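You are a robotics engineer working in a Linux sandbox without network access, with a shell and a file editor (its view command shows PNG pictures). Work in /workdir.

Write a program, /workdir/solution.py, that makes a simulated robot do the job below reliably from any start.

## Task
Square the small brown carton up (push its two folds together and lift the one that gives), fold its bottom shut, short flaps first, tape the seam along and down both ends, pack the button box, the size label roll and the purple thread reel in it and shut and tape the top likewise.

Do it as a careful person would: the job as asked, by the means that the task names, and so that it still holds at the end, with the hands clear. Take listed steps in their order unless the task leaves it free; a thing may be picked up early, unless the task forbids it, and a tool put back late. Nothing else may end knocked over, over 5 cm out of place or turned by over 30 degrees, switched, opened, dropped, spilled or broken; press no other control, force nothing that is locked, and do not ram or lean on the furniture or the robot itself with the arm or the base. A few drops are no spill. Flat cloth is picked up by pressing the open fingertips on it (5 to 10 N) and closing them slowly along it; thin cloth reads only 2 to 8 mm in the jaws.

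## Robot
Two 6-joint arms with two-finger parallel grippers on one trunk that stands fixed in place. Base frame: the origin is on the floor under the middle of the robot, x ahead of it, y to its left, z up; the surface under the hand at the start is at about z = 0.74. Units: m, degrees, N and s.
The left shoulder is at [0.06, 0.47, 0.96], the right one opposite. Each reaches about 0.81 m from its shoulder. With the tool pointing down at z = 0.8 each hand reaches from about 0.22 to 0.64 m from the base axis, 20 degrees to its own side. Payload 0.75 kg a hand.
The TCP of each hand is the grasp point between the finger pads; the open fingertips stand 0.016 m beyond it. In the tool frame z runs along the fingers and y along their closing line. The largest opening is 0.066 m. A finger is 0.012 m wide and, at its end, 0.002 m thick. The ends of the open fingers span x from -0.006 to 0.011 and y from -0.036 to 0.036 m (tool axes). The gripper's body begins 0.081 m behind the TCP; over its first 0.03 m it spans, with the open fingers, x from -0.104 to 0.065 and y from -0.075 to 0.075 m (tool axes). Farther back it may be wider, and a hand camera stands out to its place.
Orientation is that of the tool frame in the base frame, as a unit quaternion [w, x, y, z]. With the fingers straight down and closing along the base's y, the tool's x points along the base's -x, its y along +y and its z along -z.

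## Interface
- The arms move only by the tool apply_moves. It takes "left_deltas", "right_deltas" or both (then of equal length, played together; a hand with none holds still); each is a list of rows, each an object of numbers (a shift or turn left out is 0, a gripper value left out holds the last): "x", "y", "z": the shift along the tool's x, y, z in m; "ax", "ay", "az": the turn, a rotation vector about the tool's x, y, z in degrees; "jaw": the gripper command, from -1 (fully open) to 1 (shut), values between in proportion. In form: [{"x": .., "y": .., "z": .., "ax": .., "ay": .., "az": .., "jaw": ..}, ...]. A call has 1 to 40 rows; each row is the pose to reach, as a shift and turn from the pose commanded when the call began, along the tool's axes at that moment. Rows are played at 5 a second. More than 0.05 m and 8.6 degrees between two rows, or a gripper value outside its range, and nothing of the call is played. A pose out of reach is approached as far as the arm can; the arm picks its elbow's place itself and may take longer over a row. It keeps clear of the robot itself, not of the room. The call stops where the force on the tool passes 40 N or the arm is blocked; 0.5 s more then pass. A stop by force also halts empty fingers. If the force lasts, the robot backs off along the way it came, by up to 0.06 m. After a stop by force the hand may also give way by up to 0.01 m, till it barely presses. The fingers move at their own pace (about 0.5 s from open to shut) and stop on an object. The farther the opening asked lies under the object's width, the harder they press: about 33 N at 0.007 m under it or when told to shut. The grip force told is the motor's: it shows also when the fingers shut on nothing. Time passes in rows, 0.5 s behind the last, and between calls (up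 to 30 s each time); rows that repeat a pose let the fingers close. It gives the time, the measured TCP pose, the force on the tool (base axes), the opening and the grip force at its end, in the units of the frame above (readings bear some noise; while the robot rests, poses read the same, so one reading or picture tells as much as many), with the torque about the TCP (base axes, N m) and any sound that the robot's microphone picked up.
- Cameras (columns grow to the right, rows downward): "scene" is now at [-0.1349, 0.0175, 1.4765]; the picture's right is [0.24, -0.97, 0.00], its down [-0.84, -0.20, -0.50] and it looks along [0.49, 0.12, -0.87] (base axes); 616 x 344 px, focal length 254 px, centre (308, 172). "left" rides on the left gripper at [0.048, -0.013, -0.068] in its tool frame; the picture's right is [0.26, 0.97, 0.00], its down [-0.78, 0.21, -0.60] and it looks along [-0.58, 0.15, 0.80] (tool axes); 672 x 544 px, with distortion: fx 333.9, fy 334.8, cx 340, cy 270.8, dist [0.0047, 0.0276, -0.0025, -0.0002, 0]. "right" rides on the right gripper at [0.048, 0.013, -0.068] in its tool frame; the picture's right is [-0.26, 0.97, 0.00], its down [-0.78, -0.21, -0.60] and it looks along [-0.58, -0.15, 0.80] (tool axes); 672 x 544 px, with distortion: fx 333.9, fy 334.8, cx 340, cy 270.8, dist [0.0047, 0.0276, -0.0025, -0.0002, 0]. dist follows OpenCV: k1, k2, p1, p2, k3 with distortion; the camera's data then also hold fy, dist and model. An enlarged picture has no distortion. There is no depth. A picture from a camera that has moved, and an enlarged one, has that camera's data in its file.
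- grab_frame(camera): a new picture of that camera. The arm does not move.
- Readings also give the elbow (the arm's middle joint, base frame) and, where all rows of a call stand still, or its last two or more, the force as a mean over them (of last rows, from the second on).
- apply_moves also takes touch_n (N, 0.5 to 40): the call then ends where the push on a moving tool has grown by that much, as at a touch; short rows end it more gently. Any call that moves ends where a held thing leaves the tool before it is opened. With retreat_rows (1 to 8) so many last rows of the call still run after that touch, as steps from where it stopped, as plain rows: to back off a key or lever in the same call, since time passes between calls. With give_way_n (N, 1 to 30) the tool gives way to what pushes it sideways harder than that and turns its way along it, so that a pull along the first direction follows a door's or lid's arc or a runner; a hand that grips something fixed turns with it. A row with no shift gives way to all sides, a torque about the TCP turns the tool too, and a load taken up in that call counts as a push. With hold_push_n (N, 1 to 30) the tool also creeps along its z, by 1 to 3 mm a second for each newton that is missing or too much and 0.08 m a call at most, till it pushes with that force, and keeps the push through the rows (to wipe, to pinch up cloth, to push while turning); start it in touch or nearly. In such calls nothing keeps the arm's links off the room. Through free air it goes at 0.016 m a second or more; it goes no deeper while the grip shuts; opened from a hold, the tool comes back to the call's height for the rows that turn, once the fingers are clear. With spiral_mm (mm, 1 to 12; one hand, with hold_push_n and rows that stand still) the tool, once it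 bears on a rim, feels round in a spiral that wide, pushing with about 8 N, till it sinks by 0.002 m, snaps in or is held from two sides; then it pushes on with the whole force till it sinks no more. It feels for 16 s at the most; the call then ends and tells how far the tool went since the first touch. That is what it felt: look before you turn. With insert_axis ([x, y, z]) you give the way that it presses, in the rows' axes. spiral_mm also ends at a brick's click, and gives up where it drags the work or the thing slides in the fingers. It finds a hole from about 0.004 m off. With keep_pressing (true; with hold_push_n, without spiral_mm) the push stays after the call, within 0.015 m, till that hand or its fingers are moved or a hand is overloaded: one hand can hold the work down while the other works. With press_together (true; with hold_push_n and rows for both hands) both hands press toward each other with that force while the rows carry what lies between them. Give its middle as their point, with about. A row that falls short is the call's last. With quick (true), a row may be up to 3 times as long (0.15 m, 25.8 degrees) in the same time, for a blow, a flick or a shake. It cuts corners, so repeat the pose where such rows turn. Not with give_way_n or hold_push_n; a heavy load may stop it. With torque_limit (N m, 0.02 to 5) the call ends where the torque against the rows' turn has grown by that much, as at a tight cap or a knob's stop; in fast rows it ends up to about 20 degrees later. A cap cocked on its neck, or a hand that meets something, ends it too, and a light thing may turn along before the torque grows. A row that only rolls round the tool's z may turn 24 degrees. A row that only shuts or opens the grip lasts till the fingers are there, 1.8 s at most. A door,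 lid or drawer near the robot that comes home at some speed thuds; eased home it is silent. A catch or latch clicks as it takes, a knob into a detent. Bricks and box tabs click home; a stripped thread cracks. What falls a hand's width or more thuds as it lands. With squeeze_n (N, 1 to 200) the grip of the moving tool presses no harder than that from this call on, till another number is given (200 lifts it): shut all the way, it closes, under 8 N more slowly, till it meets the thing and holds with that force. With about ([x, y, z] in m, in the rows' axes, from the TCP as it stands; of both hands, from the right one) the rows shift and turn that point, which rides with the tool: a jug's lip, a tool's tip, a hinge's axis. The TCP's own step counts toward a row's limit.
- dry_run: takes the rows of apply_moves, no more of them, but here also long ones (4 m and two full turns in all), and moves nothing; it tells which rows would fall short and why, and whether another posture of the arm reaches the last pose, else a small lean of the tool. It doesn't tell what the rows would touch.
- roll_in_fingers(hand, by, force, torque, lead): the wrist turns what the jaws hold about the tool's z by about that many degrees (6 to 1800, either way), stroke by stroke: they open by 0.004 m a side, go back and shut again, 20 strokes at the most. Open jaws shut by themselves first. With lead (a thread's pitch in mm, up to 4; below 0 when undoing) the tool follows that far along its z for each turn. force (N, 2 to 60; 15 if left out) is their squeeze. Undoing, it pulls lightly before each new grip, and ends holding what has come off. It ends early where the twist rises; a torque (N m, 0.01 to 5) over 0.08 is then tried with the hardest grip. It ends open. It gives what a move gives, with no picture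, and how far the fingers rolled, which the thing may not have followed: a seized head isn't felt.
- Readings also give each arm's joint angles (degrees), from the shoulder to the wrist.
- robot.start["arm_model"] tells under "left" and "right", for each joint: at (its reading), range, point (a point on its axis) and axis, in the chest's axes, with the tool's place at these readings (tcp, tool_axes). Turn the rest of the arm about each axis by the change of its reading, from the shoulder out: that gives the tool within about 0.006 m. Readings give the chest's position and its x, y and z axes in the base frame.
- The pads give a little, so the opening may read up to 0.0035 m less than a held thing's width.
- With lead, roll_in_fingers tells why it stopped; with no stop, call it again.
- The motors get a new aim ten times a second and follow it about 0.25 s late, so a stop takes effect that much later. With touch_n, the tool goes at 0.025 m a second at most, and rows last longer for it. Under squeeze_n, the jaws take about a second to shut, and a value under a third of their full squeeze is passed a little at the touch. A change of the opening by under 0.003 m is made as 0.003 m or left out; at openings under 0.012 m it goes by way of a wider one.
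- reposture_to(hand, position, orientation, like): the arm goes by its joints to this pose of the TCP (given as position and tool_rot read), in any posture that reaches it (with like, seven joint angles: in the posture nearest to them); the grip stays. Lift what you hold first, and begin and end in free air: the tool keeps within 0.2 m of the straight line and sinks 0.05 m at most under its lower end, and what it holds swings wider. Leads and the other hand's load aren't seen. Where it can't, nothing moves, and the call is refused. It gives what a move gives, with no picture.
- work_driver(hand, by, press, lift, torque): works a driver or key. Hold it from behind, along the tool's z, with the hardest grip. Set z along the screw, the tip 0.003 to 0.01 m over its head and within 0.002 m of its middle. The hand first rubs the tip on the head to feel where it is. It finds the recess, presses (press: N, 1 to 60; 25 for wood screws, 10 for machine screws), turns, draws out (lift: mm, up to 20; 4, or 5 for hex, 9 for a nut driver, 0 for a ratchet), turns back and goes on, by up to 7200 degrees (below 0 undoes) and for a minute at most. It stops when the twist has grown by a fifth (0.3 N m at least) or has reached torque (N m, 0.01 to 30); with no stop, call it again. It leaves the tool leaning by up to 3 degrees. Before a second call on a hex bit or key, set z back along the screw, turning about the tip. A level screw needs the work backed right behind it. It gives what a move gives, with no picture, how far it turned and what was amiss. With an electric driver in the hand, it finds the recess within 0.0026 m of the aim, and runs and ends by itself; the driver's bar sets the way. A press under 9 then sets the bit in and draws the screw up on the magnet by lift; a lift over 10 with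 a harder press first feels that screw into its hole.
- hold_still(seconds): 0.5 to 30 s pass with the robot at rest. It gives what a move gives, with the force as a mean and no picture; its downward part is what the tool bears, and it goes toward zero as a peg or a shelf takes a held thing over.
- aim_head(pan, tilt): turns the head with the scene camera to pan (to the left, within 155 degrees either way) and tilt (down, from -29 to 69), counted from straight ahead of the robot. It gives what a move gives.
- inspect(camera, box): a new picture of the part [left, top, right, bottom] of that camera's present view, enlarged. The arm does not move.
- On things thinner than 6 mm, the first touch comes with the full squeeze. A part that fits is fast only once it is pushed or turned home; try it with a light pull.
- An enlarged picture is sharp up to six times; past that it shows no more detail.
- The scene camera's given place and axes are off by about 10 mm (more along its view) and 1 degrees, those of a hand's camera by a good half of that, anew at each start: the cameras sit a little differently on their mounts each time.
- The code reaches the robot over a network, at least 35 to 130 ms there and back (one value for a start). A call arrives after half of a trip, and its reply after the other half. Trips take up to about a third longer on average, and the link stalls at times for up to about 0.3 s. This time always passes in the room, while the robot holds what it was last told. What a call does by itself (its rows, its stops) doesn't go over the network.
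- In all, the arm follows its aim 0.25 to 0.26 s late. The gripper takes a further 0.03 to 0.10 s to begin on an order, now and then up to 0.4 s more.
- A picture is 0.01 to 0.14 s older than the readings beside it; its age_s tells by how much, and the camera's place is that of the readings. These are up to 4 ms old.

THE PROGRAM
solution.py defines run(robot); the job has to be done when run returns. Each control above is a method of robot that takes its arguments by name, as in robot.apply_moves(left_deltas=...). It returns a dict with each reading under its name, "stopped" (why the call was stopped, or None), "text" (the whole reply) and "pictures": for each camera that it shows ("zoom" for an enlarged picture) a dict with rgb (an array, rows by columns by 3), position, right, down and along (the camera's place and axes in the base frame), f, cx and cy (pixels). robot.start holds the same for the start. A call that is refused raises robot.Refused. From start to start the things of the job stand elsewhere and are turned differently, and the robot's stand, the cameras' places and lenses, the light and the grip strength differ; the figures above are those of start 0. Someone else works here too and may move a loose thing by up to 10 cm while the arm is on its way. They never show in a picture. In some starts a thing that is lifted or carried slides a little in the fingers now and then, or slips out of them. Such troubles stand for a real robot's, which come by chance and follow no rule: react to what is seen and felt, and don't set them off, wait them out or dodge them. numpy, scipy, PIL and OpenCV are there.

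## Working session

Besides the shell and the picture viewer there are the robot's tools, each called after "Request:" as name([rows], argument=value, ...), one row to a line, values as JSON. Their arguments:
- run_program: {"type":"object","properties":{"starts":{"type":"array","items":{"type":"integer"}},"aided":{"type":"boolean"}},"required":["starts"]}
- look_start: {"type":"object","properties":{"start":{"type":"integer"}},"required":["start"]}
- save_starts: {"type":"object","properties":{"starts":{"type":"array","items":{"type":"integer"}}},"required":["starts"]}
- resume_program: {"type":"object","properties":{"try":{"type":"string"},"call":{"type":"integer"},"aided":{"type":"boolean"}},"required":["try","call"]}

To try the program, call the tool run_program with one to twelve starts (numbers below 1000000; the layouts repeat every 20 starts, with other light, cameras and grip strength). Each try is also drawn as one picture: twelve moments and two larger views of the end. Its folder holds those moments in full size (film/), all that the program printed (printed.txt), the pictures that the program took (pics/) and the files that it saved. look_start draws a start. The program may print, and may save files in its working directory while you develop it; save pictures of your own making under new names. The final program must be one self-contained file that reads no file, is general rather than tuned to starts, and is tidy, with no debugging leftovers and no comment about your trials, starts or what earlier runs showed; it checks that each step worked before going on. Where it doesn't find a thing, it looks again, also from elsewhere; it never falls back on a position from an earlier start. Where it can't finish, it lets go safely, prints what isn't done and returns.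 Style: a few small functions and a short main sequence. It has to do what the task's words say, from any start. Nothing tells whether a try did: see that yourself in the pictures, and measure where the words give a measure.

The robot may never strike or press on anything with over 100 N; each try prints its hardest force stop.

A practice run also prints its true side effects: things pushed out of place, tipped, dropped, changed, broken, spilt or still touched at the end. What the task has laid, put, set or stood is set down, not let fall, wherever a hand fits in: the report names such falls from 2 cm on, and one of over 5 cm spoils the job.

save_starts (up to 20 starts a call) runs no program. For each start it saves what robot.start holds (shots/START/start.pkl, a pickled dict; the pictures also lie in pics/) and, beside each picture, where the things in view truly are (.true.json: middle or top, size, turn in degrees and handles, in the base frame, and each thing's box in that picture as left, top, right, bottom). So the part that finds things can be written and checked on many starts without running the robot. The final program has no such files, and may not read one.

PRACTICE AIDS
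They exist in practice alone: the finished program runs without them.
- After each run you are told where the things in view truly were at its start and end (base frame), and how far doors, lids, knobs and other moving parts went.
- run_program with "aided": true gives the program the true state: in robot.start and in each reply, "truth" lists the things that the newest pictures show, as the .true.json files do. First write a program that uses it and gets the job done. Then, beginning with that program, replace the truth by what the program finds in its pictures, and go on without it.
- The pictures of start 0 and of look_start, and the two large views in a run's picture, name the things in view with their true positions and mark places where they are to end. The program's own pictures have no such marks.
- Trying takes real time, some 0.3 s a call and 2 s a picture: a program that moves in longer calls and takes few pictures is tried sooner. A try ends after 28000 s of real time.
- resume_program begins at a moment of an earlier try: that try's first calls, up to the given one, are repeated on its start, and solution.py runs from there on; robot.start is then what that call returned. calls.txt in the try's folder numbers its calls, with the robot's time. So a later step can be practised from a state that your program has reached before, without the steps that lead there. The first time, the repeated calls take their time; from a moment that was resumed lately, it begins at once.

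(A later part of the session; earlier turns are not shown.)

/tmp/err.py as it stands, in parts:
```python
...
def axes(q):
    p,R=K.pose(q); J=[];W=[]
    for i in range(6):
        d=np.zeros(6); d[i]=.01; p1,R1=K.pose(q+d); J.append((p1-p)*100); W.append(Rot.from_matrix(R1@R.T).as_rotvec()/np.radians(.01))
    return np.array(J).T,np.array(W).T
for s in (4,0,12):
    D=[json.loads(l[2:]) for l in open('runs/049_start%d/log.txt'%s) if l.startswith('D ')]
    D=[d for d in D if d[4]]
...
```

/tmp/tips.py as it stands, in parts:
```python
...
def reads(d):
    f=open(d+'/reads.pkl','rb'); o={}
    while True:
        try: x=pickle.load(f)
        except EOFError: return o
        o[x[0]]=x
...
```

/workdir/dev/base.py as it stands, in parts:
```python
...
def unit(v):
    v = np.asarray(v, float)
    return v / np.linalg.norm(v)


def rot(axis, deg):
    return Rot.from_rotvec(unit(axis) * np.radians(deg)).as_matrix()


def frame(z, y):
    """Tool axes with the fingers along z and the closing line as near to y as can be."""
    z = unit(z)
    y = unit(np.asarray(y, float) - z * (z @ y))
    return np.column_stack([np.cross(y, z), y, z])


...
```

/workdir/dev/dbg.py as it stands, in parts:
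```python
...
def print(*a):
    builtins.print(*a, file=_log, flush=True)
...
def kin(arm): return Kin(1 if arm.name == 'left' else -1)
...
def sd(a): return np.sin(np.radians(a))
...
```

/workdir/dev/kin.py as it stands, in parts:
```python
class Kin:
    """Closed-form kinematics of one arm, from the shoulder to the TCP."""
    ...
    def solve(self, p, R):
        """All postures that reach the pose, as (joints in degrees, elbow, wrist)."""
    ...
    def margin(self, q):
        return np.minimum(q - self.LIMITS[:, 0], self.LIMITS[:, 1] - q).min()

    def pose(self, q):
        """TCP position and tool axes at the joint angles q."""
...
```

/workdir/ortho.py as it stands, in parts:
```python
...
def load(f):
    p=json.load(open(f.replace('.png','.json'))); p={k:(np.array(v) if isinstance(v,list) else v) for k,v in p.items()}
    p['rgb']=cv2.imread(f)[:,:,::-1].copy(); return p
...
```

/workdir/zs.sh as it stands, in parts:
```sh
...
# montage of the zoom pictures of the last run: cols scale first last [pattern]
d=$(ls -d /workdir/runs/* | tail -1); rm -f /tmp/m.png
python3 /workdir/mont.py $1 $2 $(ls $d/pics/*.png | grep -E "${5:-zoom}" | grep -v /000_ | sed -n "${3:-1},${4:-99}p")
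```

```bash
cd /workdir && cat > /tmp/sim.py <<'E'
exec(open('/workdir/dev/base.py').read()); exec(open('/workdir/dev/kin.py').read())
np.set_printoptions(precision=1, suppress=True, linewidth=200)
cd=lambda a:np.cos(np.radians(a)); sd=lambda a:np.sin(np.radians(a))
C=np.array([-.125,-.025,1.49]); rng=np.random.default_rng(0)
KK={1:Kin(1),-1:Kin(-1)}
def jac(s,q):
    K=KK[s]; f=lambda q:(lambda p,R:p+.016*R[:,2])(*K.pose(q)); p=f(q)
    return np.array([(f(q+.01*e)-p)*100 for e in np.eye(6)[:5]]).T
def camj(P):
    d=P-C; return np.hstack([np.eye(3),np.array([np.cross(e,d) for e in np.eye(3)]).T*np.radians(1)])
def perp(P):
    d=unit(P-C); a=unit(np.cross(d,Z)); return np.array([a,np.cross(d,a)])
def row(s,q,P):
    A=np.zeros((3,19)); A[:,:6]=-camj(P); A[:,6:11] if s>0 else 0
    A[:,(6 if s>0 else 11):(11 if s>0 else 16)]=jac(s,q); return A
HULL=np.array([[x,y,z] for x in (-.028,.028) for y in (-.075,.075) for z in (-.081,-.1)]+[[.065,y,z] for y in (-.03,.03) for z in (-.068,-.1)]+[[-.11,y,z] for y in (-.035,.035) for z in (-.1,-.14)])
def hand(P,pitch,yaw,roll):
    h=rot(Z,yaw)@X; R=frame(cd(pitch)*h-sd(pitch)*Z,np.cross(Z,h))@rot(Z,roll); return P-.016*R[:,2],R
def cands(s,n):
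    o=[]
    while len(o)<n:
        P=np.round(rng.uniform([.26,-.35,.81],[.47,.15,.98]),2); pitch=rng.choice([10,25,40,55,70]); yaw=-s*rng.choice([60,90,120,150]); roll=0
        if s*(P[1]+.08)<.04: continue
        hit=C+(P-C)*(.74-C[2])/(P[2]-C[2])
        if not(.35<hit[0]<.52 and -.42<hit[1]<.12): continue
        p,R=hand(P,pitch,yaw,roll); so=KK[s].solve(p,R); H=p+HULL@R.T
        if not so or KK[s].margin(so[0][0])<10 or so[0][0][4]<15 or abs(so[0][0][3])>125 or np.linalg.norm(so[0][2]-KK[s].shoulder)>.585: continue
        if H[:,2].min()<.83 or (H[:,0]-.49-(H[:,2]-.74)*.55).max()>0 or H[:,0].min()<.2 or R[:,2]@unit(P-C)>cd(62): continue
        o.append((s,P,pitch,yaw,so[0][0]))
    return o
sig=np.r_[.010,.010,.010,1,1,1,[1.5,.8,1,4,1.5]*2,.1,.1,1]
I0=np.diag(1/sig**2); d=unit(np.array([.42,-.1,.78])-C); S=np.diag(sig**2); S[:3,:3]+=np.outer(d,d)*.015**2; I0=np.linalg.inv(S)
for u in (-.095,.224):
    for v in (-.114,.114):
        P=np.array([.42+v,-.12-u,.745]); A=np.zeros((3,19)); A[:,:6]=-camj(P); A[:,16:]=np.array([X,Y,np.cross(Z,[v,-u,0])]).T; A=perp(P)@A; I0+=A.T@A/.001**2
tasks=[]
while len(tasks)<150:
    s=rng.choice([1,-1]); P=rng.uniform([.3,-.15+.0*s-(.25 if s<0 else 0),.75],[.5,.1 if s>0 else -.05,.92]); p,R=hand(P,rng.uniform(20,90),-s*rng.uniform(30,120),0); so=KK[s].solve(p,R)
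    if so and so[0][0][4]>10:
        A=row(s,so[0][0],P); B=np.zeros((3,19)); B[:,:6]=camj(P); d=unit(P-C)
        G=np.eye(3)-np.outer(d,Z)/d[2]
        A[:,:6]=0; tasks.append(A-G@B)
T=np.array(tasks)
def cost(I,full=False):
    e=np.einsum('nij,jk,nik->ni',T,np.linalg.inv(I),T); return np.sqrt(e.mean(0))*1000 if full else e.mean()
CL={s:cands(s,250) for s in (1,-1)}
info=lambda c,sg=.0012:(lambda A:A.T@A/sg**2)(perp(c[1])@row(c[0],c[4],c[1]))
print('prior',cost(I0,True))
for N in (5,7):
    pick=[CL[s][k] for k in range(N) for s in (1,-1)]
    for it in range(3):
        for i in range(len(pick)):
            I=I0+sum(info(c) for j,c in enumerate(pick) if j!=i); pick[i]=min(CL[pick[i][0]],key=lambda c:cost(I+info(c)))
    I=I0+sum(info(c) for c in pick); print(N,cost(I,True),np.sqrt(np.diag(np.linalg.inv(I)))[3:16])
    for c in sorted(pick,key=lambda c:(c[0],c[3],c[2])): print('   ',c[0],c[1]*100,c[2:4],c[4].round())
    for s,P in ((1,[.4,0,.74]),(-1,[.4,-.35,.74])):
        p,R=hand(np.array(P),60,-s*90,0); A=row(s,KK[s].solve(p,R)[0][0],np.array(P))[2:]; A[:,:6]=0; I=I+A.T@A/.002**2
    print('  +touch',cost(I,True))
E
time python3 /tmp/sim.py
```

```text
prior [19.  19.  10.1]
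5 [2.2 1.5 2.7] [0.3 0.3 0.3 0.3 0.4 0.5 0.4 0.3 0.4 0.4 0.5 0.4 0.4]
    -1 [ 33. -32.  89.] (np.int64(10), np.int64(90)) [ -13.   24.  136.   74.   85. -161.]
    -1 [ 44. -16.  83.] (np.int64(40), np.int64(90)) [  21.   30.  107.   72.   49. -123.]
    -1 [ 26. -24.  97.] (np.int64(55), np.int64(150)) [  29.    2.  109.   29.   89. -127.]
    -1 [ 40. -13.  82.] (np.int64(55), np.int64(150)) [  32.   46.   70.   31.   84. -127.]
    -1 [ 37. -33.  90.] (np.int64(70), np.int64(150)) [  15.   12.  105.   14.   77. -140.]
    1 [27.  7. 94.] (np.int64(10), np.int64(-150)) [  37.   41.   83.   68.  103. -129.]
    1 [40. -2. 83.] (np.int64(55), np.int64(-120)) [ 44.  51.  58.  37.  67. -90.]
    1 [26.  8. 90.] (np.int64(55), np.int64(-120)) [ 47.  14. 108.  42.  55. -97.]
    1 [35.  9. 89.] (np.int64(10), np.int64(-90)) [  30.   29.  124.  113.   68. -155.]
    1 [39. -3. 89.] (np.int64(25), np.int64(-90)) [  43.   34.   95.   96.   42. -123.]
  +touch [1.8 1.4 1.8]
7 [2.  1.2 2.3] [0.3 0.3 0.3 0.2 0.3 0.4 0.3 0.3 0.3 0.3 0.3 0.3 0.3]
    -1 [ 36. -34.  87.] (np.int64(25), np.int64(60)) [ -11.   10.  152.  100.   60. -160.]
    -1 [ 44. -16.  83.] (np.int64(40), np.int64(90)) [  21.   30.  107.   72.   49. -123.]
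    -1 [ 26. -30.  93.] (np.int64(10), np.int64(120)) [  -3.   19.  130.   57.   97. -154.]
    -1 [ 30. -13.  82.] (np.int64(55), np.int64(120)) [  38.   23.  113.   48.   50. -116.]
    -1 [ 42. -14.  85.] (np.int64(40), np.int64(150)) [  26.   54.   55.   40.  101. -127.]
    -1 [ 28. -26.  98.] (np.int64(70), np.int64(150)) [  31.   -3.  109.   18.   85. -122.]
    -1 [ 44. -30.  81.] (np.int64(70), np.int64(150)) [  17.   33.   91.   15.   71. -140.]
    1 [27.  7. 94.] (np.int64(10), np.int64(-150)) [  37.   41.   83.   68.  103. -129.]
    1 [31.  6. 96.] (np.int64(10), np.int64(-150)) [  35.   46.   69.   70.  108. -120.]
    1 [40. -2. 83.] (np.int64(55), np.int64(-120)) [ 44.  51.  58.  37.  67. -90.]
    1 [40. -2. 83.] (np.int64(55), np.int64(-120)) [ 44.  51.  58.  37.  67. -90.]
    1 [26.  8. 90.] (np.int64(55), np.int64(-120)) [ 47.  14. 108.  42.  55. -97.]
    1 [35.  9. 89.] (np.int64(10), np.int64(-90)) [  30.   29.  124.  113.   68. -155.]
    1 [39. -3. 89.] (np.int64(25), np.int64(-90)) [  43.   34.   95.   96.   42. -123.]
  +touch [1.6 1.1 1.6]
real	0m15.618s
user	0m15.584s
sys	0m0.082s
```

```bash
cd /workdir && cat > /tmp/lag.py <<'E'
exec(open('/tmp/err.py').read().split('for s in')[0])
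import matplotlib; matplotlib.use('Agg'); import matplotlib.pyplot as plt
fig,ax=plt.subplots(3,6,figsize=(14,6))
for r,s in enumerate((4,0,12)):
    D=[json.loads(l[2:]) for l in open('runs/049_start%d/log.txt'%s) if l.startswith('D ')]
    S=[json.loads(l) for l in open('runs/049_start%d/state.txt'%s)]
    cm=[(np.array(x[1][0]),np.array(x[1][1])) for x in S]
    Q=[];Cq=[]
    for d in D:
        p=np.array(d[1]); i=np.argmin([np.linalg.norm(c[0]-p)+np.abs(c[1]-d[2]).max()*.2 for c in cm])
        Q.append(K.solve(p,np.array(d[2]))[0][0]); Cq.append(K.solve(*cm[i])[0][0])
    Q=np.array(Q);Cq=np.array(Cq); E=(Q-Cq)[1:]; M=Cq[1:]-Q[:-1]; G=np.array([-axes(q)[0][2]/np.radians(1) for q in Q])[1:]
    for j in range(6): ax[r,j].scatter(np.clip(M[:,j],-15,15),E[:,j],c=G[:,j],s=9); ax[r,j].grid()
plt.tight_layout(); plt.savefig('/tmp/m.png',dpi=80)
E
python3 /tmp/lag.py
```

```text
Traceback (most recent call last):
  File "/tmp/lag.py", line 2, in <module>
    import matplotlib; matplotlib.use('Agg'); import matplotlib.pyplot as plt
    ^^^^^^^^^^^^^^^^^
ModuleNotFoundError: No module named 'matplotlib'
```

View /tmp/m.png

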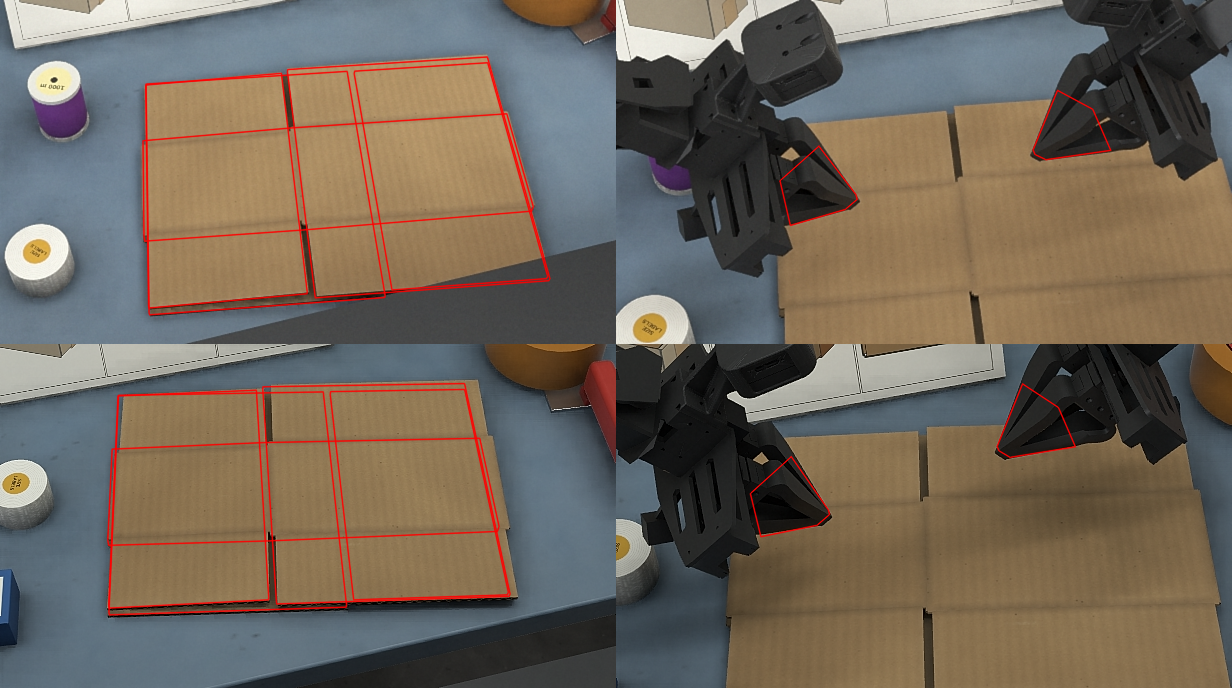

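```bash
cd /workdir && cat > /tmp/lag.py <<'E'
exec(open('/tmp/err.py').read().split('for s in')[0])
np.set_printoptions(precision=2)
for r,s in enumerate((4,0,12)):
    D=[json.loads(l[2:]) for l in open('runs/049_start%d/log.txt'%s) if l.startswith('D ')]
    S=[json.loads(l) for l in open('runs/049_start%d/state.txt'%s)]
    cm=[(np.array(x[1][0]),np.array(x[1][1])) for x in S]
    Q=[];Cq=[]
    for d in D:
        p=np.array(d[1]); i=np.argmin([np.linalg.norm(c[0]-p)+np.abs(c[1]-d[2]).max()*.2 for c in cm])
        Q.append(K.solve(p,np.array(d[2]))[0][0]); Cq.append(K.solve(*cm[i])[0][0])
    Q=np.array(Q);Cq=np.array(Cq); E=(Q-Cq)[1:]; M=Cq[1:]-Q[:-1]; G=np.array([-axes(q)[0][2]/np.radians(1) for q in Q])[1:]
    print('start',s)
    for j in range(6):
        o=''
        for sg in (1,-1):
            k=sg*M[:,j]>3; A=np.c_[np.ones(k.sum()),G[k,j]-G[:,j].mean()]; x=np.linalg.lstsq(A,E[k,j],rcond=None)[0]
            o+='  dir %+d n %d mean %.2f sd %.2f slope %.2f res %.2f'%(sg,k.sum(),x[0],E[k,j].std(),x[1],(E[k,j]-A@x).std())
        print('  q%d lever %.2f'%(j+1,G[:,j].mean()),o)
E
python3 /tmp/lag.py
```

```text
start 4
  q1 lever 0.00   dir +1 n 18 mean -0.23 sd 0.14 slope 57137287851.14 res 0.14  dir -1 n 21 mean 0.20 sd 0.14 slope 110532365552.73 res 0.14
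  q2 lever 0.53   dir +1 n 19 mean -0.18 sd 0.47 slope 2.96 res 0.44  dir -1 n 24 mean 1.27 sd 0.40 slope 5.35 res 0.23
  q3 lever 0.35   dir +1 n 25 mean -0.71 sd 0.35 slope 2.89 res 0.32  dir -1 n 20 mean 0.25 sd 0.79 slope 4.05 res 0.77
  q4 lever -0.01   dir +1 n 20 mean -0.39 sd 0.27 slope 0.33 res 0.27  dir -1 n 23 mean 0.08 sd 0.46 slope 1.75 res 0.44
  q5 lever 0.01   dir +1 n 20 mean 0.13 sd 0.40 slope 2.76 res 0.37  dir -1 n 24 mean 0.37 sd 0.26 slope 1.30 res 0.24
  q6 lever 0.00   dir +1 n 16 mean -0.13 sd 0.34 slope -60345724723.48 res 0.34  dir -1 n 25 mean 0.33 sd 0.40 slope 155733642929.19 res 0.39
start 0
  q1 lever 0.00   dir +1 n 18 mean -0.20 sd 0.18 slope -404997747335.50 res 0.17  dir -1 n 21 mean 0.20 sd 0.12 slope -0.00 res 0.12
  q2 lever 0.53   dir +1 n 19 mean -0.18 sd 0.42 slope 1.74 res 0.41  dir -1 n 24 mean 1.22 sd 0.38 slope 4.60 res 0.26
  q3 lever 0.35   dir +1 n 25 mean -0.51 sd 0.38 slope 3.58 res 0.35  dir -1 n 20 mean 0.06 sd 0.75 slope 3.90 res 0.73
  q4 lever -0.01   dir +1 n 20 mean -0.28 sd 0.22 slope 0.25 res 0.22  dir -1 n 23 mean 0.21 sd 0.53 slope 0.11 res 0.53
  q5 lever 0.01   dir +1 n 20 mean 0.09 sd 0.38 slope 2.28 res 0.36  dir -1 n 24 mean 0.33 sd 0.26 slope 1.83 res 0.21
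  q6 lever 0.00   dir +1 n 16 mean -0.27 sd 0.50 slope -730947363366.05 res 0.47  dir -1 n 25 mean 0.31 sd 0.44 slope -287963584350.46 res 0.44
start 12
  q1 lever 0.00   dir +1 n 17 mean -0.37 sd 0.17 slope 0.00 res 0.17  dir -1 n 20 mean 0.16 sd 0.14 slope -211092693870.71 res 0.14
  q2 lever 0.53   dir +1 n 20 mean -0.44 sd 0.37 slope 0.64 res 0.37  dir -1 n 23 mean 0.98 sd 0.30 slope 2.93 res 0.26
  q3 lever 0.35   dir +1 n 22 mean -0.34 sd 0.25 slope 3.02 res 0.21  dir -1 n 21 mean 0.63 sd 0.62 slope 1.93 res 0.61
  q4 lever -0.02   dir +1 n 22 mean -0.06 sd 0.37 slope -0.84 res 0.36  dir -1 n 23 mean 0.55 sd 0.50 slope -3.37 res 0.44
  q5 lever 0.01   dir +1 n 22 mean -0.11 sd 0.35 slope -0.01 res 0.35  dir -1 n 23 mean 0.29 sd 0.31 slope 0.55 res 0.31
  q6 lever 0.00   dir +1 n 18 mean -0.50 sd 0.42 slope -1842968790.63 res 0.42  dir -1 n 25 mean 0.18 sd 0.47 slope -16294148626.44 res 0.47
```

```bash
cd /workdir
sed -e 's/A=perp(P)@A; I0+=A.T@A\/.001\*\*2/A=perp(P)@A/' -e 's/for N in (5,7)/for N in (7,)/' /tmp/sim.py > /tmp/sim2.py; python3 /tmp/sim2.py | grep -v '^    '; python3 - <<'E'
import pickle,glob
f=open('/workdir/runs/043_start6/reads.pkl','rb'); seen=set()
while True:
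    try: x=pickle.load(f)
    except EOFError: break
    t=x[1].get('text','')
    for l in t.split('\n'):
        if 'heard' in l or l.startswith('stop'):
            if l[:30] not in seen: seen.add(l[:30]); print(l[:200], [k for k in x[1] if 'heard' in k or 'sound' in k])
print(x[2].keys())
print(x[2]['red tape gun']); print(x[2].get('carton leaflet'))
E
```

```text
prior [26.9 22.7 10.1]
7 [2.5 1.4 3.1] [0.2 0.3 0.3 0.3 0.4 0.4 0.3 0.3 0.3 0.4 0.4 0.3 0.4]
  +touch [1.8 1.3 1.8]
heard: rip, rip ['heard']
heard: rip ['heard']
heard: snap ['heard']
dict_keys(['c', 'button box', 'size label roll', 'purple thread reel', 'c back bottom flap', 'c left bottom flap', 'c back wall', 'red tape gun', 'c front bottom flap', 'c left wall', 'c back top flap', 'c left top flap', 'c front top flap', 'green thumb knob', 'blue thumb knob', 'carton leaflet', 'c inside', 'spring peg board', 'c right bottom flap', 'c right wall', 'yellow t-shirt'])
{'name': 'red tape gun', 'centre': [0.526, -0.451, 0.769], 'size': [0.307, 0.125, 0.058], 'yaw': 11.0, 'tilt': 0, 'foot_top_z': [0.74, 0.798], 'handles': [[0.438, -0.486, 0.769]]}
{'name': 'carton leaflet', 'centre': [0.736, -0.16, 0.873], 'size': [0.42, 0.193, 0.265], 'yaw': -90.0, 'tilt': 0, 'foot_top_z': [0.74, 1.005]}
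```

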